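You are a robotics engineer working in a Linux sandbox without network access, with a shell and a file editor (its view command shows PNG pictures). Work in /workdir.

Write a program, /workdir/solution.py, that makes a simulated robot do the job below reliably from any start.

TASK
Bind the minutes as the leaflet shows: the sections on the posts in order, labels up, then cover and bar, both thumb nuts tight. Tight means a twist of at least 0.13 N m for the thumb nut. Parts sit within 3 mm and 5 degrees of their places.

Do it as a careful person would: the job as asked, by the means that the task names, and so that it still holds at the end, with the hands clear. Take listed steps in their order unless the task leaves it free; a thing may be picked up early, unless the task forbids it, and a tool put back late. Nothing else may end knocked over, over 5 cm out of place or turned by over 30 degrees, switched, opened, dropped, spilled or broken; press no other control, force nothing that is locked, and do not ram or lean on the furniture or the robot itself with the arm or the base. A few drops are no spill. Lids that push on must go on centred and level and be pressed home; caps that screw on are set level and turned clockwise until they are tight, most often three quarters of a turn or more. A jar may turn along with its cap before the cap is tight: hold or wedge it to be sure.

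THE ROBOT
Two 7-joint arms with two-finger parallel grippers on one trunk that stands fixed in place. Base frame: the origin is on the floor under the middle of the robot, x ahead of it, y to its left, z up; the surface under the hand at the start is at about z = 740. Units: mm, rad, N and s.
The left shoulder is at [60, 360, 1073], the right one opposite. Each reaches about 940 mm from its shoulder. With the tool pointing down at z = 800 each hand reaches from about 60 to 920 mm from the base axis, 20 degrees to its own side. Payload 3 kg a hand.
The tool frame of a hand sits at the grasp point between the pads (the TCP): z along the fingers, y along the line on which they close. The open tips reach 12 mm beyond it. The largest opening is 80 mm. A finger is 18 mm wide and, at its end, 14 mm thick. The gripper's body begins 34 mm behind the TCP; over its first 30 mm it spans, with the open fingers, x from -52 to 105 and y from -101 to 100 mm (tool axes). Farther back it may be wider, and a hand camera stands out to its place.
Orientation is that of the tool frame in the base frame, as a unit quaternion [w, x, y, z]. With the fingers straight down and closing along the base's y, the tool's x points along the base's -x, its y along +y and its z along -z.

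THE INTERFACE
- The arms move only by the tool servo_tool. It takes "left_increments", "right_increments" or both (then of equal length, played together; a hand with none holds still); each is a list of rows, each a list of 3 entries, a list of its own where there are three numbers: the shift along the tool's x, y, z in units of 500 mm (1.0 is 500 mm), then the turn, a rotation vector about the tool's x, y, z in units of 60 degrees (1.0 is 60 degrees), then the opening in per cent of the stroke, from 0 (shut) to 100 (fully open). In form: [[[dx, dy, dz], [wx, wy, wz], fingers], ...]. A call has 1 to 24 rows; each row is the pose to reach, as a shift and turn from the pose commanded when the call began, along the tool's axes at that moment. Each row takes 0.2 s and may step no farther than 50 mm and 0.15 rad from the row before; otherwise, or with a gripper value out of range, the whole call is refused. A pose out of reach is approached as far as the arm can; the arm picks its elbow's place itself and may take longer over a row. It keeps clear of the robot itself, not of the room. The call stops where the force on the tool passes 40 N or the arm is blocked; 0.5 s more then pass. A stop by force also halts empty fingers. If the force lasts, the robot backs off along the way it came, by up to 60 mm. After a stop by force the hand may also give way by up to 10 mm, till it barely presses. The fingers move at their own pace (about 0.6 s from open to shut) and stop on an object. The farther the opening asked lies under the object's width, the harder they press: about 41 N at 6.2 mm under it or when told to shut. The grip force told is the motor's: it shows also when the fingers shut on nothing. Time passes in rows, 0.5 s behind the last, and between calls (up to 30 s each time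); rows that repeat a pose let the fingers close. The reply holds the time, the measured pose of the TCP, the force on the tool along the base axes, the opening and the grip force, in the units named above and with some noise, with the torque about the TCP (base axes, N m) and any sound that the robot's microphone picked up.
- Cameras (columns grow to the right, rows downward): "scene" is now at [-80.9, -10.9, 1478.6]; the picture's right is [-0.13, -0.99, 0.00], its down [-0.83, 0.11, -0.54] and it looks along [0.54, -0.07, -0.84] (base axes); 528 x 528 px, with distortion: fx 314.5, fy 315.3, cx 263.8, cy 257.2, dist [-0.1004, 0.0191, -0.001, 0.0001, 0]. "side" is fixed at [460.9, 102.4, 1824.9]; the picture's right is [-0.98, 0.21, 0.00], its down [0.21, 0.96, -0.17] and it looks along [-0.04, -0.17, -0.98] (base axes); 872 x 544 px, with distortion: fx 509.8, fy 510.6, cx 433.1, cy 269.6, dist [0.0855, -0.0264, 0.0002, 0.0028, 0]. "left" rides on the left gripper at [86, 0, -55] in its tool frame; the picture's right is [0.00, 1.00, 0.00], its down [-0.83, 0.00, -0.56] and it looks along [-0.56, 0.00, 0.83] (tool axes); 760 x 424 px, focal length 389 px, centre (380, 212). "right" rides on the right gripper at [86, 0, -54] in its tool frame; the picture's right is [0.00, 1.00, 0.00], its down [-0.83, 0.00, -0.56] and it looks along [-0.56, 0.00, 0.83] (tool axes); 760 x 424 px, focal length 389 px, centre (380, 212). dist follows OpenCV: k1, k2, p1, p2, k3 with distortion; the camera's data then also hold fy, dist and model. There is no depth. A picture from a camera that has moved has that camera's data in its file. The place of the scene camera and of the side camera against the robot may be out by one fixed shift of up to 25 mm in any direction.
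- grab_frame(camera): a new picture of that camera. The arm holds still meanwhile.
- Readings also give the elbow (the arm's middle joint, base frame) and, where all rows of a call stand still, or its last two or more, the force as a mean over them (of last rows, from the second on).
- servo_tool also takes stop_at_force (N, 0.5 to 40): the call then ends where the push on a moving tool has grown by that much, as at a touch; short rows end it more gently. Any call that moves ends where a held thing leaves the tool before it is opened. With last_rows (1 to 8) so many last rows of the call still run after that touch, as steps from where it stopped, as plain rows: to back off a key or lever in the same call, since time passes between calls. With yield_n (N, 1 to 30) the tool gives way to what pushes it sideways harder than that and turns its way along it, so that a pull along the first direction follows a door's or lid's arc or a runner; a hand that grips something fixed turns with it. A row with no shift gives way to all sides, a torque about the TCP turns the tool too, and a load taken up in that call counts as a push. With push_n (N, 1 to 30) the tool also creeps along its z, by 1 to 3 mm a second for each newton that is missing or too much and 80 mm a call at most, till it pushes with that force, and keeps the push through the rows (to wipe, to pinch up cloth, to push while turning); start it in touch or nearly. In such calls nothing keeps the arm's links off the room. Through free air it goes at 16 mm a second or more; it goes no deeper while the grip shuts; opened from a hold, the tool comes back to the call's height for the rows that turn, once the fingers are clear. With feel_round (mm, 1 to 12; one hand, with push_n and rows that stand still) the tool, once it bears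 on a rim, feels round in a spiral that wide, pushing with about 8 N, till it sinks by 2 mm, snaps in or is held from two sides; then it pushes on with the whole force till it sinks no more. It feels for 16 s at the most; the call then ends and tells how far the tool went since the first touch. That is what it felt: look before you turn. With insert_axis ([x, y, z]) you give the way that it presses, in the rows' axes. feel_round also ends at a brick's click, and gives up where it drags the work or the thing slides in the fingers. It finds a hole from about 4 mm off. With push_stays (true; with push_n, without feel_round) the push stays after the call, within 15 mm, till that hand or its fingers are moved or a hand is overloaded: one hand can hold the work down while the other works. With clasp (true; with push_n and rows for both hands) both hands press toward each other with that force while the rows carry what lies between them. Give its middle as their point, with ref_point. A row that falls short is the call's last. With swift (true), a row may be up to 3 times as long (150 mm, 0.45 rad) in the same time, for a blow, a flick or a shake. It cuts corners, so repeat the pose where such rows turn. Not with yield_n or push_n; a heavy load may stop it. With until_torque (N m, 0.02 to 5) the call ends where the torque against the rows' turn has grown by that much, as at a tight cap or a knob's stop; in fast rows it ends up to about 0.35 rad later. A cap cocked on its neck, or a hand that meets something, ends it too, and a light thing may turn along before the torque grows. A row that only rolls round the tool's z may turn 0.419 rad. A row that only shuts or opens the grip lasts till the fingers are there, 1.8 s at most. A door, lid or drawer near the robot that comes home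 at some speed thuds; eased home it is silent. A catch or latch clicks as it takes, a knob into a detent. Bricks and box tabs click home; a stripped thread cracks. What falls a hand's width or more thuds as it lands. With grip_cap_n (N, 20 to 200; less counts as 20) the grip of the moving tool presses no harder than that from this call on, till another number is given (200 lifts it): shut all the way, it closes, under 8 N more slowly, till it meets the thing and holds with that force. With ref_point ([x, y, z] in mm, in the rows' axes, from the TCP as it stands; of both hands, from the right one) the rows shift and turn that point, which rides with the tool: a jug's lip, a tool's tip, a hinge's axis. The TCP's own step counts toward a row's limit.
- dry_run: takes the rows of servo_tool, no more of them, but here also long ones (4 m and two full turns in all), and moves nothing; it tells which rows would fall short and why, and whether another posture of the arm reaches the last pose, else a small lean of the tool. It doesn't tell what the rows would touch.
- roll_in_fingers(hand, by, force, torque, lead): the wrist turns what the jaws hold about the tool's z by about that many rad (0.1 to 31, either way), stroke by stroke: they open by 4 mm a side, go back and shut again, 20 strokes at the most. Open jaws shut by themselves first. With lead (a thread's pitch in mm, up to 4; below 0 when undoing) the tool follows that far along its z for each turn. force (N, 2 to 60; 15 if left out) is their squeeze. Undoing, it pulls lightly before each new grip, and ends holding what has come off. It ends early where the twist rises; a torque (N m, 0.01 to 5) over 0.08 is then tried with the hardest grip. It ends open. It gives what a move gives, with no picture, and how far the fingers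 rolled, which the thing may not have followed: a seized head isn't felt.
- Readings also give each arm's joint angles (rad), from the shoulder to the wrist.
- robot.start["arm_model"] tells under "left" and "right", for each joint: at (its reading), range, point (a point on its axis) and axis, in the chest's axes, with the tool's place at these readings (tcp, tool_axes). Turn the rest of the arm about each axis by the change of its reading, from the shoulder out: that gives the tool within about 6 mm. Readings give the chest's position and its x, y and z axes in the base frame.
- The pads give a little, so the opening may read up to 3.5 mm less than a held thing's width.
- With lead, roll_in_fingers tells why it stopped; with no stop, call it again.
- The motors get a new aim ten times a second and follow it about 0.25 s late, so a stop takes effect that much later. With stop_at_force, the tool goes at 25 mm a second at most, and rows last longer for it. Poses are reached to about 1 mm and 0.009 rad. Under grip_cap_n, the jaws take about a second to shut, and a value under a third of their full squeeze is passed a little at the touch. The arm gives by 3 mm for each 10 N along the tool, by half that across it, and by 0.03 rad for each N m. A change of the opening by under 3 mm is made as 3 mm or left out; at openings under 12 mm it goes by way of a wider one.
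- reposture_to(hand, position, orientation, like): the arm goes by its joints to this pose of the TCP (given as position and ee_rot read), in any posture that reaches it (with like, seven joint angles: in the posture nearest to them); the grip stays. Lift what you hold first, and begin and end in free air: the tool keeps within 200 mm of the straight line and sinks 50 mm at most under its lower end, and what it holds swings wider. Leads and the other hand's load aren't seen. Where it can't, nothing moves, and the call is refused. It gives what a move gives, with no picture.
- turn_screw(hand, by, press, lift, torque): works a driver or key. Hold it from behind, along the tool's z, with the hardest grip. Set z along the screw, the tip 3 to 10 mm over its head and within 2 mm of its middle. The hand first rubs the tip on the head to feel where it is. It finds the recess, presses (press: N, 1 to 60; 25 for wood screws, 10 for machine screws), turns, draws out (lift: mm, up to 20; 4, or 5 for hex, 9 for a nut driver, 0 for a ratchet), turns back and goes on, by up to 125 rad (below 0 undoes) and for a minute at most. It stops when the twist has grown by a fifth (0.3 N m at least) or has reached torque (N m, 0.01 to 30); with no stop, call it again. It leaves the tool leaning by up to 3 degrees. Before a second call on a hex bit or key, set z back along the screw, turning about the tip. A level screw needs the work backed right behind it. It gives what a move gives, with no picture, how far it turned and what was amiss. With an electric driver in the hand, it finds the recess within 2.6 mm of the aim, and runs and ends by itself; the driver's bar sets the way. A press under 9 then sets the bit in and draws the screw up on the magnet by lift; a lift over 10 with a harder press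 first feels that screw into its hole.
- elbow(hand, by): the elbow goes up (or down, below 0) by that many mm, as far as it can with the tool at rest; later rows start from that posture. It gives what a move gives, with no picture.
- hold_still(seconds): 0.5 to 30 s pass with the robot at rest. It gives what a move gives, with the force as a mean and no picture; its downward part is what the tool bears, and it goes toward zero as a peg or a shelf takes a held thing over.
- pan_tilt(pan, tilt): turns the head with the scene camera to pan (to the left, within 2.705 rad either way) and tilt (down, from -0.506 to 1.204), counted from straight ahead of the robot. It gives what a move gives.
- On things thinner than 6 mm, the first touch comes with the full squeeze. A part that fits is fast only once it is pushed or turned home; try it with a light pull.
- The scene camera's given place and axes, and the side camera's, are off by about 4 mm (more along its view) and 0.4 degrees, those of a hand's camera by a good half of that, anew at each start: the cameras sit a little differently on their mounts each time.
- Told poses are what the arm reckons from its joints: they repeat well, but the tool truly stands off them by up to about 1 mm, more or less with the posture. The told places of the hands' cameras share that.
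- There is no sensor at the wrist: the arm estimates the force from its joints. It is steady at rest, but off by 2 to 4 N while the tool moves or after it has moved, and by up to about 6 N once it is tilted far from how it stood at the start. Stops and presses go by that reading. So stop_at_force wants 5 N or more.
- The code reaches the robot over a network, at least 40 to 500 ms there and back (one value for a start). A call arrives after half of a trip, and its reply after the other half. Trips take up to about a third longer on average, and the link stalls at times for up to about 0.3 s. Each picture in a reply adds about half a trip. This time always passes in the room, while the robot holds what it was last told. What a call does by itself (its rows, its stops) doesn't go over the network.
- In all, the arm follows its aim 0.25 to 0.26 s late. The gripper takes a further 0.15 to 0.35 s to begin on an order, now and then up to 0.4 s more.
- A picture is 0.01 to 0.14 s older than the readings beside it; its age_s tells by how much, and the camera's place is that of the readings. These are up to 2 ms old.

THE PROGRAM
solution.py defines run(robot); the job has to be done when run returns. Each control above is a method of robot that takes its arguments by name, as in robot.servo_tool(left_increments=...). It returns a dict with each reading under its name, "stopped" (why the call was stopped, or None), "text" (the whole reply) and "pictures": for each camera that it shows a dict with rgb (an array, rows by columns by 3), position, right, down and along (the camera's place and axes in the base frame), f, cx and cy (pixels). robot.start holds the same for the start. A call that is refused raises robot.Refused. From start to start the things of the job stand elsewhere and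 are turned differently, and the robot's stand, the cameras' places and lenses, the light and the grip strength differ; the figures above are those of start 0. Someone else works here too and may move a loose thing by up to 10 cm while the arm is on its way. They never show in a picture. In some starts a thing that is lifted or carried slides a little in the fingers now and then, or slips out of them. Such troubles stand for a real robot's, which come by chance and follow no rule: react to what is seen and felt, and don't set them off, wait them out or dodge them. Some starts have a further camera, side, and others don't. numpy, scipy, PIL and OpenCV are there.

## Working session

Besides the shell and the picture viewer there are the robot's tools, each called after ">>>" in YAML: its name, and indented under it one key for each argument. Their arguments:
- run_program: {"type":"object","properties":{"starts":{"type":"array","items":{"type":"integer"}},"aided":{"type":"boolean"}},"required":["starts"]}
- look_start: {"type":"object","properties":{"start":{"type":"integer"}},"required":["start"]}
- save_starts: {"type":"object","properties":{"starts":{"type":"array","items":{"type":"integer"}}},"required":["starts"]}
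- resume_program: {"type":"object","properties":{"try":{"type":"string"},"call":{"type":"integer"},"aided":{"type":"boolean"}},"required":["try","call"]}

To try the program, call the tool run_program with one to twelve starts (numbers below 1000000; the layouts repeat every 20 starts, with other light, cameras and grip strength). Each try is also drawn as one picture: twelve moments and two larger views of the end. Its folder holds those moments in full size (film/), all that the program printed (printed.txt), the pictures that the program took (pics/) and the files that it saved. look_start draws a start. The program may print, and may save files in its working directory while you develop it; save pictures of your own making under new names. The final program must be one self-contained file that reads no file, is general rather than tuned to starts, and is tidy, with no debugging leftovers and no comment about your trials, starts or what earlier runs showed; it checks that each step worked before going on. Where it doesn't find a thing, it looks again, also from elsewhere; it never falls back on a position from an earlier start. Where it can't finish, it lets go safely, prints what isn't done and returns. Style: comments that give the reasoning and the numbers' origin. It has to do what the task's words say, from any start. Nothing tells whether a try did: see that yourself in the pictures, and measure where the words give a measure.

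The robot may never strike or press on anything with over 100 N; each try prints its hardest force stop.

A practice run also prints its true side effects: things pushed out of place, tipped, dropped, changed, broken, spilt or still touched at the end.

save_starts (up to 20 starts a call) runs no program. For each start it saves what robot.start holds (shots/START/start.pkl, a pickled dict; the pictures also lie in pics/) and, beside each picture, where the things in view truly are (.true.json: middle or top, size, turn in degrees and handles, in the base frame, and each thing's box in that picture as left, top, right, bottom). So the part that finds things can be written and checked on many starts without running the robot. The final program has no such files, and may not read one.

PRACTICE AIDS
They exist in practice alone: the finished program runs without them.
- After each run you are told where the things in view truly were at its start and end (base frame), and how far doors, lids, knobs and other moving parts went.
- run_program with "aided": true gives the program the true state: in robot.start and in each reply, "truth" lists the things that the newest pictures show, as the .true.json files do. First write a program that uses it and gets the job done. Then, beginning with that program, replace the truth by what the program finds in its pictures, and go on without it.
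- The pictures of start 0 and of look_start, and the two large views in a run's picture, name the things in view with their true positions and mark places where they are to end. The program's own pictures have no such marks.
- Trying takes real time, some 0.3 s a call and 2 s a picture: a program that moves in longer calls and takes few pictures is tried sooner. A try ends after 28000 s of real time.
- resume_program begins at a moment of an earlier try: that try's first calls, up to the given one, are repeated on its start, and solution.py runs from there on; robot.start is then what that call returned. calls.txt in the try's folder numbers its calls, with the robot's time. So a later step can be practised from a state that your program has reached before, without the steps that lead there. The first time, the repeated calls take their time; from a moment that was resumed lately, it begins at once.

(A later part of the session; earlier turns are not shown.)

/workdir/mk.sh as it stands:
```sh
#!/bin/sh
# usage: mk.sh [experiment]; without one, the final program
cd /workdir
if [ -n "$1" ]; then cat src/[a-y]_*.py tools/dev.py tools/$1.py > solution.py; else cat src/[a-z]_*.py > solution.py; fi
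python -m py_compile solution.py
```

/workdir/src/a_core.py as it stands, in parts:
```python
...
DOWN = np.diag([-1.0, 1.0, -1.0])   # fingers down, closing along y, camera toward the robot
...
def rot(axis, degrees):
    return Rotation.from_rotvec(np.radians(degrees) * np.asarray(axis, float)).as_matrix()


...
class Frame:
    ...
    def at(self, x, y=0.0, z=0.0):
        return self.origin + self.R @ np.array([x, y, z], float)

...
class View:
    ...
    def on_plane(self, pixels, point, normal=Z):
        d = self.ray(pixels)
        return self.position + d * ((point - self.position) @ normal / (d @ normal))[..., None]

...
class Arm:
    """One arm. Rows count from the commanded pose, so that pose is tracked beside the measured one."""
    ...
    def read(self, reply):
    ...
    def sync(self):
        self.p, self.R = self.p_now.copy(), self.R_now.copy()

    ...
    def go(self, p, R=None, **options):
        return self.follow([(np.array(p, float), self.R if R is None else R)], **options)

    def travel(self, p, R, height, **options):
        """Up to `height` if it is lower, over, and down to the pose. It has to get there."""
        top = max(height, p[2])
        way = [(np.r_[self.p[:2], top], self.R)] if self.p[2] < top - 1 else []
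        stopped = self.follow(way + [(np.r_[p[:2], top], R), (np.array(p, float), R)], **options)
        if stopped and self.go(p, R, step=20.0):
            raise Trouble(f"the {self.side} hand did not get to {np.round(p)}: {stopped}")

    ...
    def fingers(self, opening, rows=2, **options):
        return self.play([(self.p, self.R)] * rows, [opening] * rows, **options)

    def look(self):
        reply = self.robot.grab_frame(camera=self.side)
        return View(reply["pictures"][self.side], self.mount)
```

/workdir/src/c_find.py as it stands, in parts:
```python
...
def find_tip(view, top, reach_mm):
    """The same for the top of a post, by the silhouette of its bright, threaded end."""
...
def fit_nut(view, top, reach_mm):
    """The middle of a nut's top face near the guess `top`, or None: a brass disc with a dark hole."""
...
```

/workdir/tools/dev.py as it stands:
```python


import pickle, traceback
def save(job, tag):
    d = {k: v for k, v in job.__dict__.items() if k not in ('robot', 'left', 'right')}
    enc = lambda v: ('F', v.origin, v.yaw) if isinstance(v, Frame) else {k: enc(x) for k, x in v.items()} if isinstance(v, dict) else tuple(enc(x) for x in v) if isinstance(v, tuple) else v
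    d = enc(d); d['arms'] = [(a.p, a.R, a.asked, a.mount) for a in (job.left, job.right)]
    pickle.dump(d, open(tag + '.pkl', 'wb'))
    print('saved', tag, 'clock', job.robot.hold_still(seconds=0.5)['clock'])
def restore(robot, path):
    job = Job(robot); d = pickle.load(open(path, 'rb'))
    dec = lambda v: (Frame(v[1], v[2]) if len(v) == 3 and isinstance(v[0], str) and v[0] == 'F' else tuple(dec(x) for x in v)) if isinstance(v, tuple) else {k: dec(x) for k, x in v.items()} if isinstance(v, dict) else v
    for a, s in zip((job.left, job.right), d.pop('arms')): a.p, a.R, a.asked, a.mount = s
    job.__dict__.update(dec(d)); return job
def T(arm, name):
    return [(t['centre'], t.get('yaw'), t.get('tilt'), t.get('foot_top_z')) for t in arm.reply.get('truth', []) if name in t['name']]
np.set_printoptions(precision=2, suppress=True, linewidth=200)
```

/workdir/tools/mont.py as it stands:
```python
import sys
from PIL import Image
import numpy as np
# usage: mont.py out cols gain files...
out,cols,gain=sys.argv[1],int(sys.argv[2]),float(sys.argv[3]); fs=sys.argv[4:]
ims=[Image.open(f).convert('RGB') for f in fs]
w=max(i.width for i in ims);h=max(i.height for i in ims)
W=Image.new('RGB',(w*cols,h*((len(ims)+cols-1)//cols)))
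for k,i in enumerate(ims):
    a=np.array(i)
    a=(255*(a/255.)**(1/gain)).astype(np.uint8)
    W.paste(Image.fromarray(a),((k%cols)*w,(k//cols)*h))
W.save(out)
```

```bash
cd /workdir; tail -n 1 runs/017_start0/calls.txt
cat > tools/x3.py <<'E'
def run(robot):
    job = restore(robot, '/workdir/runs/017_start0/bar.pkl'); L = job.left
    off = np.array([20, 0, 50.]); P = job.posts
    L.fingers(80)
    tip = P.at(-40)
    L.travel(tip + off, DOWN, 850, settle=3); v = L.look(); px, sc = find_tip(v, tip, 3); t2 = v.on_plane(px, tip); print('tip', tip, t2, sc); tip = t2
    nut = np.array([484, 328, job.floor + 14])
    L.asked = 40.
    L.travel(nut + off, DOWN, 850, settle=3); nut = fit_nut(L.look(), nut, 6); print(nut)
    L.go(nut + [0, 0, 25]); L.go(nut + [0, 0, 1.5], step=8, settle=3); L.fingers(0, 4); print(L.opening, L.p_now - L.p, T(L, 'nut'))
    g = L.p_now - nut; g[1] = 0
    L.go(L.p + 80 * Z, step=15); L.look()
    L.go(tip + g + (14 + 25) * Z); L.go(tip + g + (14 + 4) * Z, step=8, settle=3); L.look(); print(L.p_now - L.p, L.force, T(L, 'nut'))
    save(job, 'overpost')
    s = L.go(L.p - 10 * Z, step=1.0, stop_at_force=6); print(s, L.p_now - tip - g, L.force, T(L, 'nut'), T(L, 'back')); L.look()
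    for k in range(5):
        r = L.read(robot.roll_in_fingers(hand='left', by=31, force=15, torque=0.2, lead=0.8)); L.sync()
        print(r['text'][:900], L.p_now - tip - g, T(L, 'nut'), T(L, 'back')); L.look()
        if k == 0: print(r.keys())
        if r['stopped']: break
E
./mk.sh x3
```

```text
211 342.6 s hold_still
```

>>> resume_program:
  try: "runs/017_start0"
  call: 211
  aided: true

```text
start 0: the program ran to its end; ended at 531 s after 22 calls; force stops 0; side effects: none; picture: runs/018_start0/film.png
truly, at the start (base frame, mm): orange section middle [408.0, -268.0, 829.0], turned 41.0 degrees; purple section middle [408.0, -385.0, 829.0], turned 40.0 degrees; blue section middle [408.0, -190.0, 829.0], turned 40.0 degrees; green section middle [408.0, -307.0, 829.0], turned 39.0 degrees; yellow section middle [408.0, -229.0, 829.0], turned 38.0 degrees; red section middle [408.0, -346.0, 829.0], turned 38.0 degrees; binder cover middle [408.0, -424.0, 825.0], turned -52.0 degrees; clamp bar middle [418.0, 160.0, 763.0], turned -90.0 degrees; thumb nut middle [484.0, 328.0, 756.0], turned 1.0 degrees; thumb nut middle [319.0, 235.0, 756.0], turned 61.0 degrees; binder back middle [423.0, -30.0, 774.0], turned -90.0 degrees; binder leaflet middle [715.0, -41.0, 873.0], turned -79.0 degrees; binding board middle [388.0, -50.0, 764.0], turned -90.0 degrees; white lead middle [494.0, -640.0, 743.0]; white plug middle [585.0, -604.0, 747.0], turned -90.0 degrees; white plug middle [585.0, -676.0, 747.0], turned -90.0 degrees
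truly, at the end (base frame, mm): orange section middle [422.0, -32.0, 755.0], turned -89.0 degrees; purple section middle [422.0, -32.0, 760.0], turned -89.0 degrees; blue section middle [422.0, -32.0, 765.0], turned -89.0 degrees; green section middle [422.0, -32.0, 770.0], turned -89.0 degrees; yellow section middle [422.0, -32.0, 775.0], turned -89.0 degrees; red section middle [422.0, -32.0, 780.0], turned -89.0 degrees; binder cover middle [422.0, -27.0, 784.0], turned -89.0 degrees; clamp bar middle [422.0, 36.0, 787.0], turned -89.0 degrees; thumb nut middle [381.0, 36.0, 796.0], turned -100.0 degrees; thumb nut middle [319.0, 235.0, 756.0], turned 61.0 degrees; binder back middle [422.0, -26.0, 774.0], turned -89.0 degrees; binding board middle [388.0, -50.0, 764.0], turned -90.0 degrees; binder leaflet middle [715.0, -41.0, 873.0], turned -79.0 degrees; white lead middle [494.0, -640.0, 743.0]; white plug middle [585.0, -604.0, 747.0], turned -90.0 degrees
t_position', 'left_ee_rot', 'left_force', 'left_mean force', 'left_moment', 'left_opening', 'left_grasp_force', 'left_joint angles', 'left_elbow', 'right_position', 'right_ee_rot', 'right_force', 'right_mean force', 'right_moment', 'right_opening', 'right_grasp_force', 'right_joint angles', 'right_elbow', 'chest position', 'chest axes', 'head pan, tilt', 'fingers rolled', 'strokes', 'truth', 'pictures'])
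clock: 493.8
left_position: [381.3, 36.8, 805.7]
left_ee_rot: [-0.003, -0.633, 0.774, -0.007]
left_force: [-0.6, 0.0, -1.1]
left_mean force: [-0.63, -0.53, -1.01]
left_moment: [-0.12, 0.16, 0.11]
left_opening: 37.4
left_grasp_force: 0.1
left_joint angles: [-0.367, 0.616, 1.009, 2.452, -1.056, 0.586, -3.395]
left_elbow: [289.2, 372.9, 1306.1]
right_position: [420.0, -430.2, 1119.8]
right_ee_rot: [0.001, -0.002, 1.0, -0.001]
right_force: [0.3, 1.1, 1.0]
right_mean force: [0.42, 1.06, 0.92]
right_moment: [-0.2, -0.13, 0.12]
right_opening: 79.6
right_grasp_force: 0.1
right_joint angles: [-0.042, -0.607, -0.129, 2.52, -0.08, 1.223, -0.124]
right_elbow: [-52.9, -366.0, 1379.0]
chest position: [-0.1, -0.1, 1072.9]
chest axes: [[1.0, 0.0, 0.0], [0.0, 1.0, 0.0], [0.0, 0.0, 1.0]]
head pan, tilt: [-0.131, 1.0]
fingers rolled: 15.708
strokes: 6 [-2.09  3.07  5.2 ] [([381.0, 35.0, 797.0], 81.0, 0, [790.0, 804.0]), ([319.0, 235.0, 756.0], 61.0, 0, [749.0, 763.0])] [([422.0, -26.0, 774.0], -89.0, 0, [749.0, 799.0])]
clock: 531.1
left_position: [381.1, 36.0, 805.3]
left_ee_rot: [0.009, 0.848, 0.529, -0.001]
left_force: [-1.2, -0.3, 0.6]
left_mean force: [-1.2, -0.37, 0.68]
left_moment: [0.11, 0.09, -0.18]
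left_opening: 36.8
left_grasp_force: 0.1
left_joint angles: [0.147, 0.358, 0.55, 2.515, -0.543, 0.349, -0.848]
left_elbow: [229.1, 292.0, 1344.0]
right_position: [420.0, -430.2, 1119.8]
right_ee_rot: [0.001, -0.002, 1.0, -0.001]
right_force: [0.5, -0.4, 0.1]
right_mean force: [0.48, -0.47, 0.18]
right_moment: [-0.09, -0.03, 0.1]
right_opening: 79.6
right_grasp_force: 0.0
right_joint angles: [-0.042, -0.607, -0.129, 2.52, -0.08, 1.223, -0.124]
right_elbow: [-52.9, -366.0, 1379.0]
chest position: [-0.1, -0.1, 1072.9]
chest axes: [[1.0, 0.0, 0.0], [0.0, 1.0, 0.0], [0.0, 0.0, 1.0]]
head pan, tilt: [-0.131, 1.0]
fingers rolled: 3.403
strokes: 4
stopped: the twist at the wrist rose to the torque asked for [-2.29  2.27  4.8 ] [([381.0, 36.0, 796.0], -100.0, 0, [789.0, 803.0]), ([319.0, 235.0, 756.0], 61.0, 0, [749.0, 763.0])] [([422.0, -26.0, 774.0], -89.0, 0, [749.0, 799.0])]
```

```bash
cd /workdir; grep -v -E '^(right_|chest|head|left_elbow|left_mean|left_grasp|left_ee)' runs/018_start0/printed.txt | cut -c1-260 | head -48; cat runs/018_start0/calls.txt | tail -n 14; python tools/mont.py tmp/m.png 3 1.3 $(ls runs/017_start0/pics/*left.png | tail -n 8| head -n 6) $(ls runs/018_start0/pics/*left.png | tail -n 9)
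```

```text
tip [383.54  33.04 799.03] [383.55  33.73 799.03] 0.5961430668830872
[483.96 327.17 763.03]
23.1 [-0.16  0.53 -0.03] [([484.0, 328.0, 756.0], 0.0, 0, [749.0, 763.0]), ([319.0, 235.0, 756.0], 61.0, 0, [749.0, 763.0])]
[0.11 0.47 0.2 ] [-1.1  0.5 -0.4] [([383.0, 34.0, 810.0], 0.0, 0, [803.0, 817.0]), ([319.0, 235.0, 756.0], 61.0, 0, [749.0, 763.0])]
saved overpost clock 362.2
stopped in row 10 (left hand): the force on the tool changed by as much as was asked; the commanded pose now lies on the row's line, as far along as the tool got [-0.09  0.57  9.6 ] [ 0.3 -0.8  0.4] [([383.0, 34.0, 801.0], 0.0, 0, [794.0, 808.0]), ([319.0, 235
clock: 430.4
left_position: [382.0, 34.3, 808.2]
left_force: [-0.6, 0.7, 0.5]
left_moment: [-0.05, -0.03, 0.16]
left_opening: 36.3
left_joint angles: [-0.374, 0.625, 1.026, 2.445, -1.068, 0.609, -3.368]
fingers rolled: 20.595
strokes: 7 [-1.39  0.57  7.7 ] [([382.0, 35.0, 799.0], -100.0, 0, [792.0, 806.0]), ([319.0, 235.0, 756.0], 61.0, 0, [749.0, 763.0])] [([423.0, -27.0, 774.0], -89.0, 0, [749.0, 799.0])]
dict_keys(['stopped', 'text', 'clock', 'left_position', 'left_ee_rot', 'left_force', 'left_mean force', 'left_moment', 'left_opening', 'left_grasp_force', 'left_joint angles', 'left_elbow', 'right_position', 'right_ee_rot', 'right_force', 'right_mean force', '
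clock: 493.8
left_position: [381.3, 36.8, 805.7]
left_force: [-0.6, 0.0, -1.1]
left_moment: [-0.12, 0.16, 0.11]
left_opening: 37.4
left_joint angles: [-0.367, 0.616, 1.009, 2.452, -1.056, 0.586, -3.395]
fingers rolled: 15.708
strokes: 6 [-2.09  3.07  5.2 ] [([381.0, 35.0, 797.0], 81.0, 0, [790.0, 804.0]), ([319.0, 235.0, 756.0], 61.0, 0, [749.0, 763.0])] [([422.0, -26.0, 774.0], -89.0, 0, [749.0, 799.0])]
clock: 531.1
left_position: [381.1, 36.0, 805.3]
left_force: [-1.2, -0.3, 0.6]
left_moment: [0.11, 0.09, -0.18]
left_opening: 36.8
left_joint angles: [0.147, 0.358, 0.55, 2.515, -0.543, 0.349, -0.848]
fingers rolled: 3.403
strokes: 4
stopped: the twist at the wrist rose to the torque asked for [-2.29  2.27  4.8 ] [([381.0, 36.0, 796.0], -100.0, 0, [789.0, 803.0]), ([319.0, 235.0, 756.0], 61.0, 0, [749.0, 763.0])] [([422.0, -26.0, 774.0], -89.0, 0, [749.0, 799.0])]
220 357.1 s servo_tool
221 357.1 s grab_frame
222 359.3 s servo_tool
223 361.1 s servo_tool
224 361.1 s grab_frame
225 362.2 s hold_still
226 364.8 s servo_tool
227 364.8 s grab_frame
228 430.4 s roll_in_fingers
229 430.4 s grab_frame
230 493.8 s roll_in_fingers
231 493.9 s grab_frame
232 531.1 s roll_in_fingers
233 531.2 s grab_frame
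```

View /workdir/tmp/m.png

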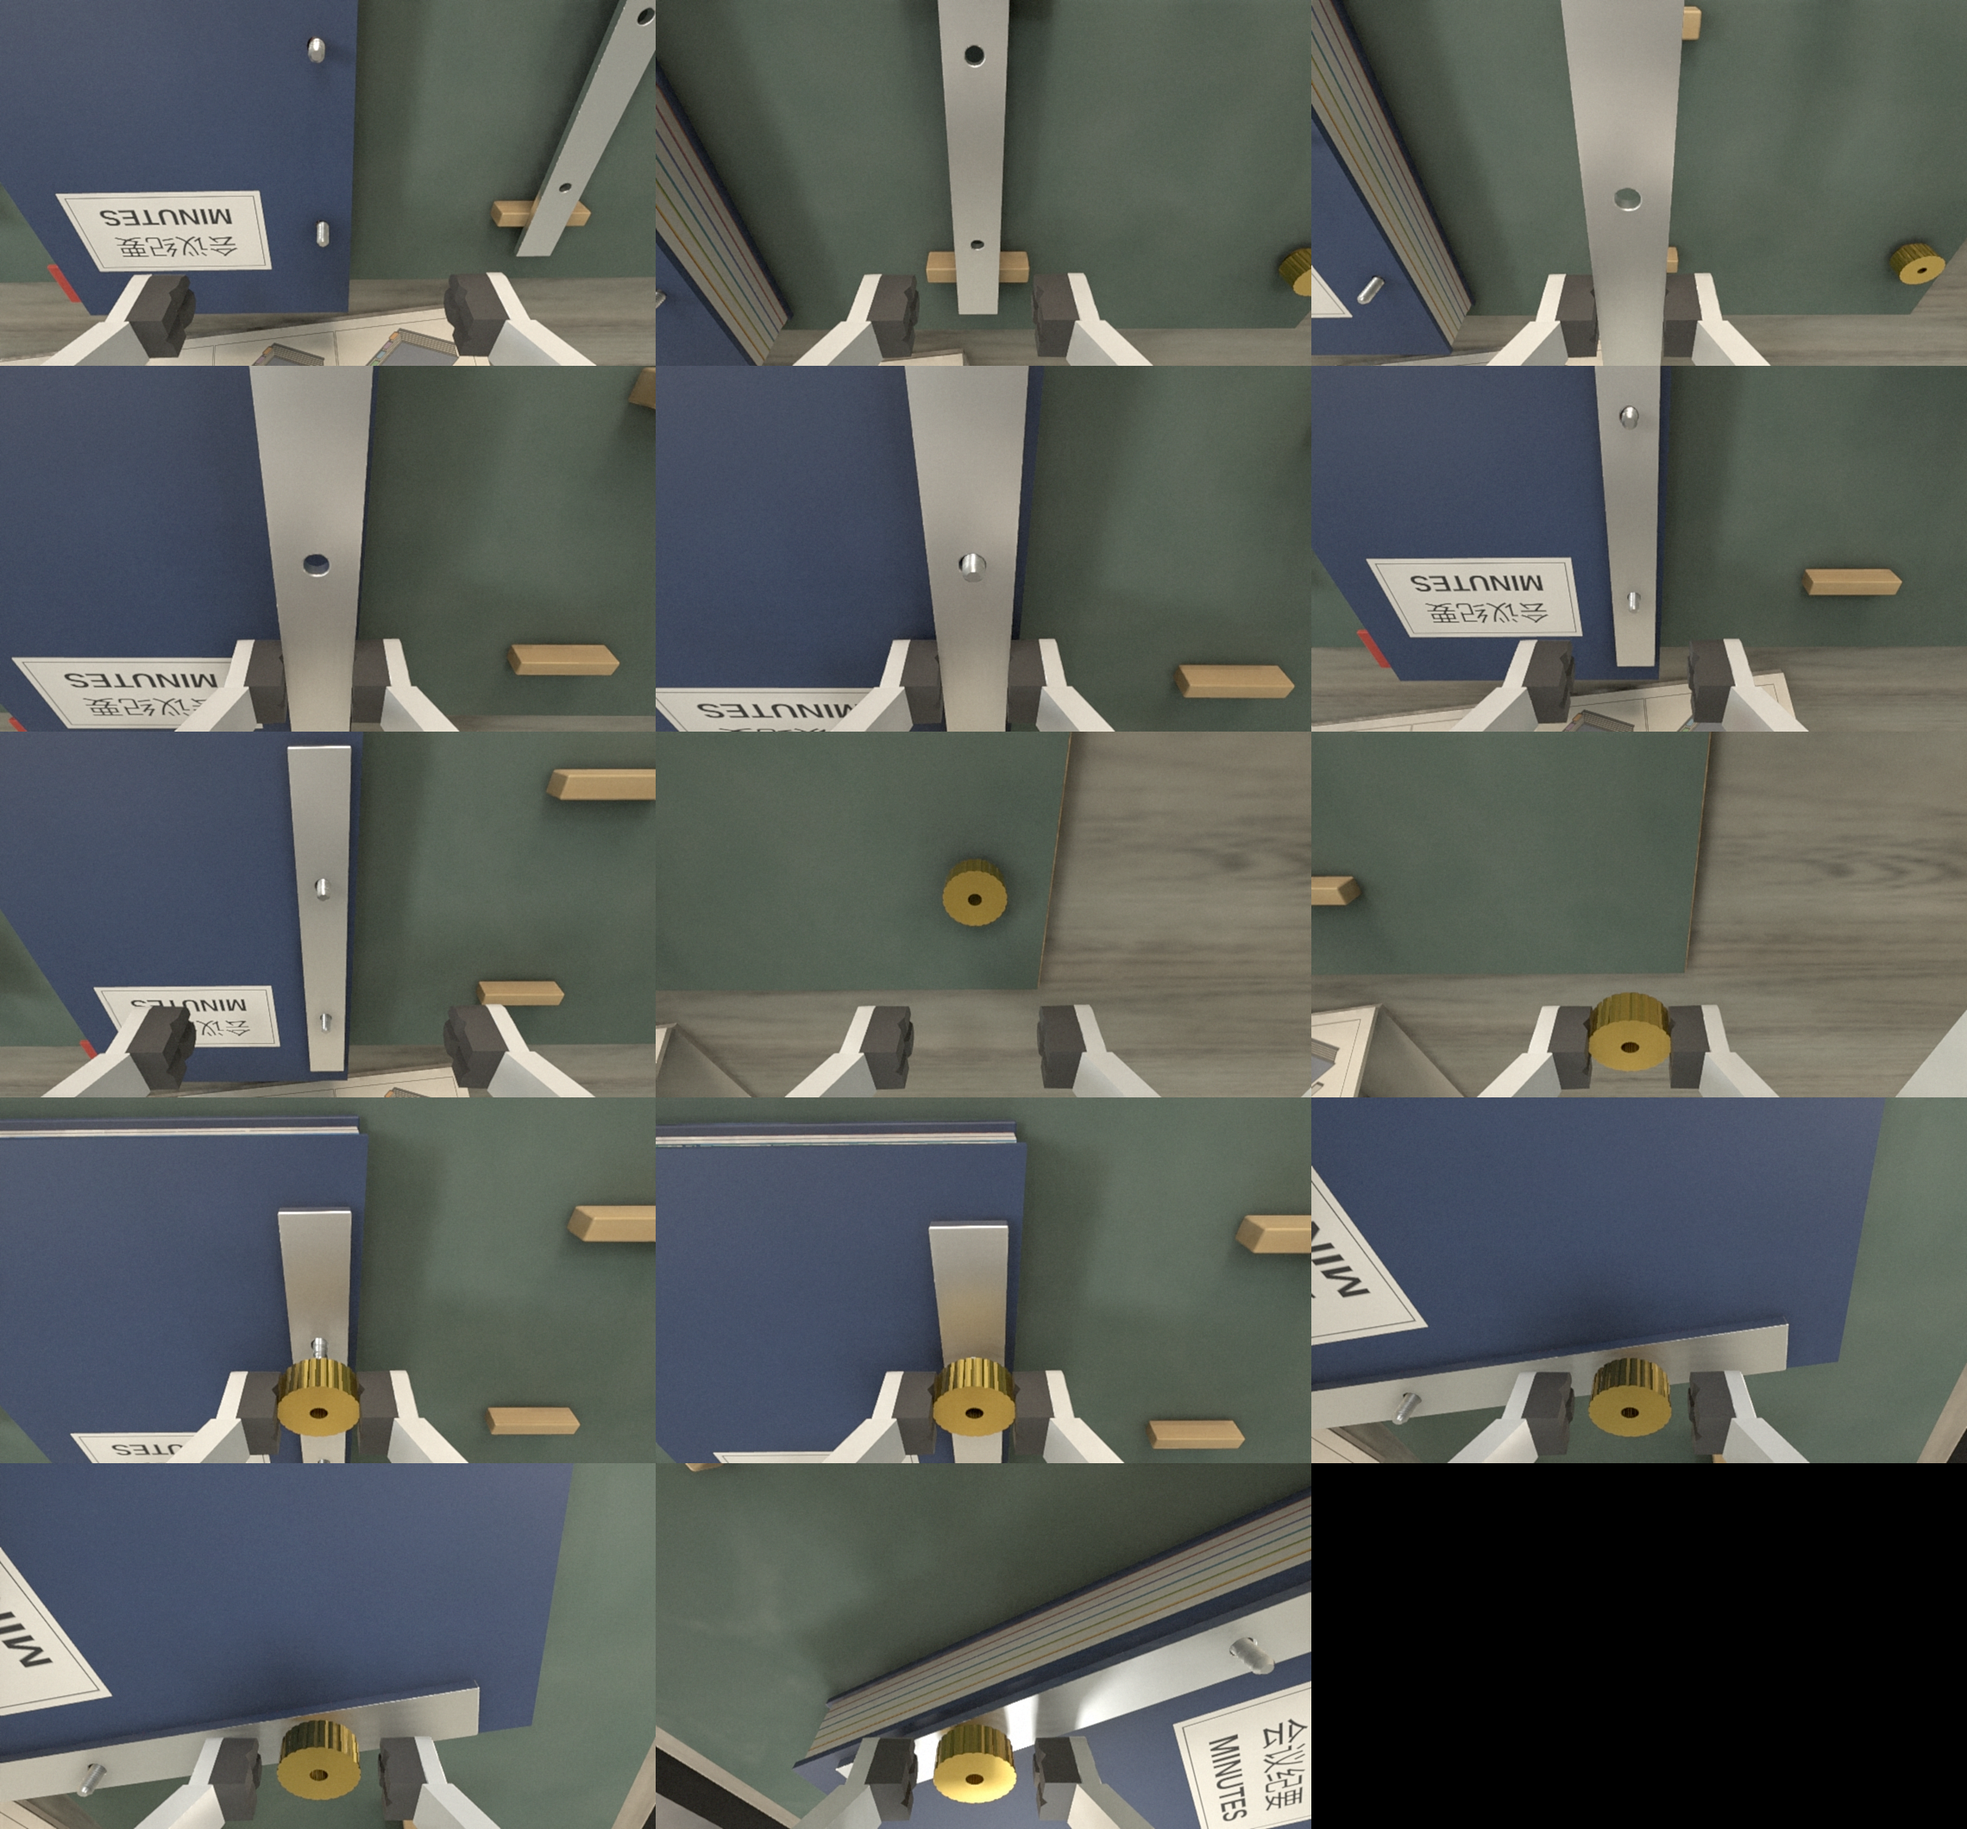

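```bash
cd /workdir; cat > tools/x4.py <<'E'
def run(robot):
    L = Arm(robot, 'left'); L.asked = 37.
    L.fingers(0, 4); print(L.opening, L.reply['left_moment'], L.reply['left_grasp_force'], T(L, 'nut')[0])
    R0 = L.R.copy(); p = L.p.copy()
    def yaw(): return np.degrees(Rotation.from_matrix(R0.T @ L.R_now).as_rotvec()[2])
    for a in [-5, -10, -15, -20, -30, -60, -100, -90, -80, -70, -60, -50, -40, -30, -25, -20, -15, -10, -5, 0, 5, 10, 15, 20, 25, 30, 40, 50, 60, 80]:
        s = L.go(p, R0 @ rot(Z, a), turn=0.08, settle=1)
        snd = [l for l in L.reply['text'].split('\n') if 'sound' in l or 'hear' in l]
        print(a, round(yaw(), 1), L.reply['left_moment'][2], T(L, 'nut')[0][1], T(L, 'back')[0][1], s, snd)
E
./mk.sh x4
```

```text
(no output)
```

>>> resume_program:
  try: "runs/018_start0"
  call: 233
  aided: true

```text
start 0: the program ran to its end; ended at 573 s after 31 calls; force stops 0; side effects: minutes nut0 is still touched; picture: runs/019_start0/film.png
truly, at the start (base frame, mm): orange section middle [408.0, -268.0, 829.0], turned 41.0 degrees; purple section middle [408.0, -385.0, 829.0], turned 40.0 degrees; blue section middle [408.0, -190.0, 829.0], turned 40.0 degrees; green section middle [408.0, -307.0, 829.0], turned 39.0 degrees; yellow section middle [408.0, -229.0, 829.0], turned 38.0 degrees; red section middle [408.0, -346.0, 829.0], turned 38.0 degrees; binder cover middle [408.0, -424.0, 825.0], turned -52.0 degrees; clamp bar middle [418.0, 160.0, 763.0], turned -90.0 degrees; thumb nut middle [484.0, 328.0, 756.0], turned 1.0 degrees; thumb nut middle [319.0, 235.0, 756.0], turned 61.0 degrees; binder back middle [423.0, -30.0, 774.0], turned -90.0 degrees; binder leaflet middle [715.0, -41.0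, 873.0], turned -79.0 degrees; binding board middle [388.0, -50.0, 764.0], turned -90.0 degrees; white lead middle [494.0, -640.0, 743.0]; white plug middle [585.0, -604.0, 747.0], turned -90.0 degrees; white plug middle [585.0, -676.0, 747.0], turned -90.0 degrees
truly, at the end (base frame, mm): orange section middle [422.0, -32.0, 755.0], turned -90.0 degrees; purple section middle [421.0, -32.0, 760.0], turned -90.0 degrees; blue section middle [421.0, -32.0, 765.0], turned -90.0 degrees; green section middle [422.0, -32.0, 770.0], turned -90.0 degrees; yellow section middle [422.0, -32.0, 775.0], turned -90.0 degrees; red section middle [422.0, -32.0, 780.0], turned -90.0 degrees; binder cover middle [422.0, -27.0, 784.0], turned -90.0 degrees; clamp bar middle [422.0, 36.0, 787.0], turned -89.0 degrees; thumb nut middle [382.0, 36.0, 796.0], turned -178.0 degrees; thumb nut middle [319.0, 235.0, 756.0], turned 61.0 degrees; binder back middle [422.0, -26.0, 774.0], turned -90.0 degrees; binding board middle [388.0, -50.0, 764.0], turned -90.0 degrees; binder leaflet middle [715.0, -41.0, 873.0], turned -79.0 degrees; white lead middle [494.0, -640.0, 743.0]; white plug middle [585.0, -604.0, 747.0], turned -90.0 degrees
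22.5 [0.16, 0.09, -0.2] 40.4 ([381.0, 36.0, 796.0], -100.0, 0, [789.0, 803.0])
-5 -4.9 -0.25 -95.0 -89.0 None []
-10 -10.0 -0.12 -90.0 -89.0 None []
-15 -14.9 -0.2 -86.0 -89.0 None []
-20 -19.9 -0.16 -80.0 -89.0 None []
-30 -29.9 -0.1 -71.0 -89.0 None []
-60 -60.0 0.07 -41.0 -89.0 None []
-100 -100.0 0.01 -1.0 -89.0 None []
-90 -90.3 0.05 -11.0 -89.0 None []
-80 -80.2 0.12 -21.0 -89.0 None []
-70 -70.4 0.09 -31.0 -89.0 None []
-60 -60.4 0.12 -41.0 -89.0 None []
-50 -50.2 -0.02 -51.0 -89.0 None []
-40 -40.3 0.15 -61.0 -89.0 None []
-30 -30.1 0.13 -71.0 -89.0 None []
-25 -25.4 0.2 -75.0 -89.0 None []
-20 -20.5 0.07 -80.0 -89.0 None []
-15 -15.5 0.21 -85.0 -89.0 None []
-10 -10.4 0.05 -90.0 -89.0 None []
-5 -5.5 -0.02 -95.0 -89.0 None []
0 -0.3 0.06 -100.0 -89.0 None []
5 4.6 0.2 -105.0 -89.0 None []
10 9.8 0.26 -110.0 -89.0 None []
15 14.6 0.21 -115.0 -89.0 None []
20 19.4 0.21 -120.0 -90.0 None []
25 24.5 0.31 -125.0 -90.0 None []
30 29.5 0.32 -130.0 -90.0 None []
40 39.7 -0.04 -140.0 -90.0 None []
50 49.5 0.24 -150.0 -90.0 None []
60 59.6 0.16 -159.0 -90.0 None []
80 79.3 0.21 -178.0 -90.0 None []
```

```bash
cd /workdir; cat > tools/x4.py <<'E'
def run(robot):
    L = Arm(robot, 'left'); L.asked = 37.
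    def odd(r): return [l for l in r['text'].split('\n') if not l.startswith(('left_', 'right_', 'chest', 'head pan', 'clock'))]
    def mom(n=12):
        m = [robot.hold_still(seconds=0.5)['left_moment'][2] for _ in range(n)]
        return '%.3f+-%.3f' % (np.mean(m), np.std(m))
    print('open', mom())
    L.fingers(0, 4); print('shut', mom())
    R0 = L.R.copy(); p = L.p.copy()
    for a in [-30, -100, -80, -50, -25, 0, 20, 40, 60, 80, 100, 120, 140, 160]:
        s = L.go(p, R0 @ rot(Z, a), turn=0.08, settle=1)
        print(a, mom(), T(L, 'nut')[0][1], T(L, 'nut')[0][3], T(L, 'back')[0][:2], s, odd(L.reply))
    L.fingers(37, 3); print('open', mom())
E
./mk.sh x4
```

```text
(no output)
```

>>> resume_program:
  try: "runs/018_start0"
  call: 233
  aided: true

```text
start 0: the program ran to its end; ended at 777 s after 220 calls; force stops 0; side effects: none; picture: runs/020_start0/film.png
truly, at the start (base frame, mm): orange section middle [408.0, -268.0, 829.0], turned 41.0 degrees; purple section middle [408.0, -385.0, 829.0], turned 40.0 degrees; blue section middle [408.0, -190.0, 829.0], turned 40.0 degrees; green section middle [408.0, -307.0, 829.0], turned 39.0 degrees; yellow section middle [408.0, -229.0, 829.0], turned 38.0 degrees; red section middle [408.0, -346.0, 829.0], turned 38.0 degrees; binder cover middle [408.0, -424.0, 825.0], turned -52.0 degrees; clamp bar middle [418.0, 160.0, 763.0], turned -90.0 degrees; thumb nut middle [484.0, 328.0, 756.0], turned 1.0 degrees; thumb nut middle [319.0, 235.0, 756.0], turned 61.0 degrees; binder back middle [423.0, -30.0, 774.0], turned -90.0 degrees; binder leaflet middle [715.0, -41.0, 873.0], turned -79.0 degrees; binding board middle [388.0, -50.0, 764.0], turned -90.0 degrees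; white lead middle [494.0, -640.0, 743.0]; white plug middle [585.0, -604.0, 747.0], turned -90.0 degrees; white plug middle [585.0, -676.0, 747.0], turned -90.0 degrees
truly, at the end (base frame, mm): orange section middle [421.0, -32.0, 755.0], turned -90.0 degrees; purple section middle [421.0, -32.0, 760.0], turned -90.0 degrees; blue section middle [421.0, -32.0, 765.0], turned -90.0 degrees; green section middle [421.0, -32.0, 770.0], turned -90.0 degrees; yellow section middle [421.0, -32.0, 775.0], turned -90.0 degrees; red section middle [421.0, -32.0, 780.0], turned -90.0 degrees; binder cover middle [421.0, -27.0, 784.0], turned -90.0 degrees; clamp bar middle [422.0, 36.0, 787.0], turned -90.0 degrees; thumb nut middle [382.0, 36.0, 796.0], turned -179.0 degrees; thumb nut middle [319.0, 235.0, 756.0], turned 61.0 degrees; binder back middle [421.0, -26.0, 774.0], turned -90.0 degrees; binding board middle [388.0, -50.0, 764.0], turned -90.0 degrees; binder leaflet middle [715.0, -41.0, 873.0], turned -79.0 degrees; white lead middle [494.0, -640.0, 743.0]; white plug middle [585.0, -604.0, 747.0], turned -90.0 degrees
open -0.182+-0.004
shut -0.181+-0.010
-30 -0.002+-0.017 -71.0 [789.0, 803.0] ([422.0, -26.0, 774.0], -89.0) None ["left joints allow a turn about the tool's z of: [3.665, -3.491]"]
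-100 0.016+-0.011 -2.0 [790.0, 804.0] ([422.0, -26.0, 774.0], -89.0) None ["left joints allow a turn about the tool's z of: [4.887, -2.269]"]
-80 0.003+-0.008 -21.0 [790.0, 804.0] ([422.0, -26.0, 774.0], -89.0) None ["left joints allow a turn about the tool's z of: [4.538, -2.618]"]
-50 -0.124+-0.009 -51.0 [789.0, 803.0] ([422.0, -26.0, 774.0], -89.0) None ["left joints allow a turn about the tool's z of: [4.014, -3.142]"]
-25 0.247+-0.010 -75.0 [789.0, 803.0] ([422.0, -26.0, 774.0], -89.0) None ["left joints allow a turn about the tool's z of: [3.665, -3.665]"]
0 0.083+-0.012 -100.0 [789.0, 803.0] ([422.0, -26.0, 774.0], -89.0) None ["left joints allow a turn about the tool's z of: [3.142, -4.014]"]
20 0.122+-0.010 -120.0 [789.0, 803.0] ([422.0, -26.0, 774.0], -89.0) None ["left joints allow a turn about the tool's z of: [2.793, -4.363]"]
40 0.110+-0.009 -140.0 [789.0, 803.0] ([422.0, -26.0, 774.0], -90.0) None ["left joints allow a turn about the tool's z of: [2.443, -4.712]"]
60 0.178+-0.011 -159.0 [789.0, 803.0] ([422.0, -26.0, 774.0], -90.0) None ["left joints allow a turn about the tool's z of: [2.094, -5.061]"]
80 0.323+-0.043 -178.0 [789.0, 803.0] ([422.0, -26.0, 774.0], -90.0) None ["left joints allow a turn about the tool's z of: [1.745, -5.411]"]
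100 0.198+-0.020 -178.0 [789.0, 803.0] ([422.0, -26.0, 774.0], -90.0) None ["left joints allow a turn about the tool's z of: [1.396, -5.76]"]
120 0.207+-0.032 -178.0 [789.0, 803.0] ([421.0, -26.0, 774.0], -90.0) None ["left joints allow a turn about the tool's z of: [1.047, -6.109]"]
140 0.233+-0.033 -179.0 [789.0, 803.0] ([421.0, -26.0, 774.0], -90.0) None ["left joints allow a turn about the tool's z of: [0.698, -6.283]"]
160 0.150+-0.015 -179.0 [789.0, 803.0] ([421.0, -26.0, 774.0], -90.0) None ["left joints allow a turn about the tool's z of: [0.349, -6.283]"]
open 0.126+-0.005
```

```bash
cd /workdir; cat > tools/x4.py <<'E'
def run(robot):
    L = Arm(robot, 'left'); L.asked = 37.
    R0 = L.R.copy(); p = L.p.copy()
    def turn(a, **o): return L.go(p, R0 @ rot(Z, a), turn=0.13, **o)
    L.fingers(0, 4); turn(-100); L.fingers(37, 3); print(T(L, 'nut')[0][1:])
    for w in (23.0, 22.0, 21.0, 19.5, 0):
        turn(-100); L.fingers(w, 5); g = L.reply['left_grasp_force']; o = []
        for a in (-50, 0, 50, 100, 130):
            turn(a); o.append((T(L, 'nut')[0][1], L.reply['left_moment'][2]))
        print(w, g, L.reply['left_grasp_force'], L.opening, o, T(L, 'back')[0][:2])
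        L.fingers(37, 3)
    for w in (37, 0):
        turn(-100); L.fingers(w, 5); m = []
        for a in range(-90, 130, 8):
            turn(a); m.append(L.reply['left_moment'][2])
        print(w, np.array(m), np.mean(m), T(L, 'nut')[0][1], T(L, 'back')[0][:2], L.reply['text'].split('\n')[-1])
    print([robot.hold_still(seconds=0.5)['left_moment'][2] for _ in range(8)])
    L.fingers(37, 3); print(L.reply['left_moment'][2])
E
./mk.sh x4
```

```text
(no output)
```

>>> resume_program:
  try: "runs/018_start0"
  call: 233
  aided: true

```text
start 0: the program ran to its end; ended at 643 s after 112 calls; force stops 0; side effects: none; picture: runs/021_start0/film.png
truly, at the start (base frame, mm): orange section middle [408.0, -268.0, 829.0], turned 41.0 degrees; purple section middle [408.0, -385.0, 829.0], turned 40.0 degrees; blue section middle [408.0, -190.0, 829.0], turned 40.0 degrees; green section middle [408.0, -307.0, 829.0], turned 39.0 degrees; yellow section middle [408.0, -229.0, 829.0], turned 38.0 degrees; red section middle [408.0, -346.0, 829.0], turned 38.0 degrees; binder cover middle [408.0, -424.0, 825.0], turned -52.0 degrees; clamp bar middle [418.0, 160.0, 763.0], turned -90.0 degrees; thumb nut middle [484.0, 328.0, 756.0], turned 1.0 degrees; thumb nut middle [319.0, 235.0, 756.0], turned 61.0 degrees; binder back middle [423.0, -30.0, 774.0], turned -90.0 degrees; binder leaflet middle [715.0, -41.0, 873.0], turned -79.0 degrees; binding board middle [388.0, -50.0, 764.0], turned -90.0 degrees; white lead middle [494.0, -640.0, 743.0]; white plug middle [585.0, -604.0, 747.0], turned -90.0 degrees; white plug middle [585.0, -676.0, 747.0], turned -90.0 degrees
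truly, at the end (base frame, mm): orange section middle [423.0, -32.0, 755.0], turned -89.0 degrees; purple section middle [422.0, -32.0, 760.0], turned -89.0 degrees; blue section middle [422.0, -32.0, 765.0], turned -89.0 degrees; green section middle [423.0, -32.0, 770.0], turned -89.0 degrees; yellow section middle [423.0, -32.0, 775.0], turned -89.0 degrees; red section middle [423.0, -32.0, 780.0], turned -89.0 degrees; binder cover middle [422.0, -27.0, 784.0], turned -89.0 degrees; clamp bar middle [422.0, 35.0, 788.0], turned -89.0 degrees; thumb nut middle [382.0, 35.0, 797.0], turned -4.0 degrees; thumb nut middle [319.0, 235.0, 756.0], turned 61.0 degrees; binder back middle [423.0, -26.0, 774.0], turned -89.0 degrees; binding board middle [388.0, -50.0, 764.0], turned -90.0 degrees; binder leaflet middle [715.0, -41.0, 873.0], turned -79.0 degrees; white lead middle [494.0, -640.0, 743.0]; white plug middle [585.0, -604.0, 747.0], turned -90.0 degrees
(-1.0, 0, [790.0, 804.0])
23.0 2.3 5.0 23.7 [(-1.0, 0.09), (-2.0, 0.04), (-3.0, -0.13), (-4.0, 0.02), (-4.0, -0.13)] ([422.0, -26.0, 774.0], -89.0)
22.0 8.4 8.3 23.7 [(-4.0, -0.05), (-4.0, -0.03), (-4.0, -0.01), (-4.0, -0.01), (-4.0, -0.01)] ([422.0, -26.0, 774.0], -89.0)
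21.0 16.3 16.0 23.5 [(-4.0, -0.01), (-4.0, -0.01), (-4.0, -0.01), (-4.0, -0.01), (-4.0, -0.01)] ([422.0, -26.0, 774.0], -89.0)
19.5 23.9 23.8 23.3 [(-4.0, 0.0), (-4.0, 0.0), (-4.0, 0.0), (-4.0, 0.0), (-4.0, 0.0)] ([422.0, -26.0, 774.0], -89.0)
0 40.8 40.9 23.1 [(-4.0, 0.01), (-4.0, 0.01), (-4.0, 0.01), (-4.0, 0.01), (-4.0, 0.0)] ([422.0, -26.0, 774.0], -89.0)
37 [-0.13 -0.13 -0.13 -0.13 -0.13 -0.13 -0.13 -0.13 -0.13 -0.12 -0.13 -0.13 -0.13 -0.13 -0.14 -0.13 -0.13 -0.13 -0.13 -0.13 -0.13 -0.13 -0.13 -0.13 -0.13 -0.13 -0.12 -0.13] -0.12964285714285714 -4.0 ([422.0, -26.0, 774.0], -89.0) head pan, tilt: [-0.131, 1.0]
0 [-0.2  -0.2  -0.2  -0.2  -0.21 -0.2  -0.2  -0.2  -0.2  -0.21 -0.21 -0.2  -0.21 -0.21 -0.21 -0.21 -0.21 -0.21 -0.22 -0.21 -0.21 -0.21 -0.21 -0.21 -0.21 -0.21 -0.21 -0.21] -0.20714285714285713 -4.0 ([423.0, -26.0, 774.0], -90.0) head pan, tilt: [-0.131, 1.0]
[-0.21, -0.21, -0.21, -0.21, -0.21, -0.21, -0.21, -0.22]
-0.2
```

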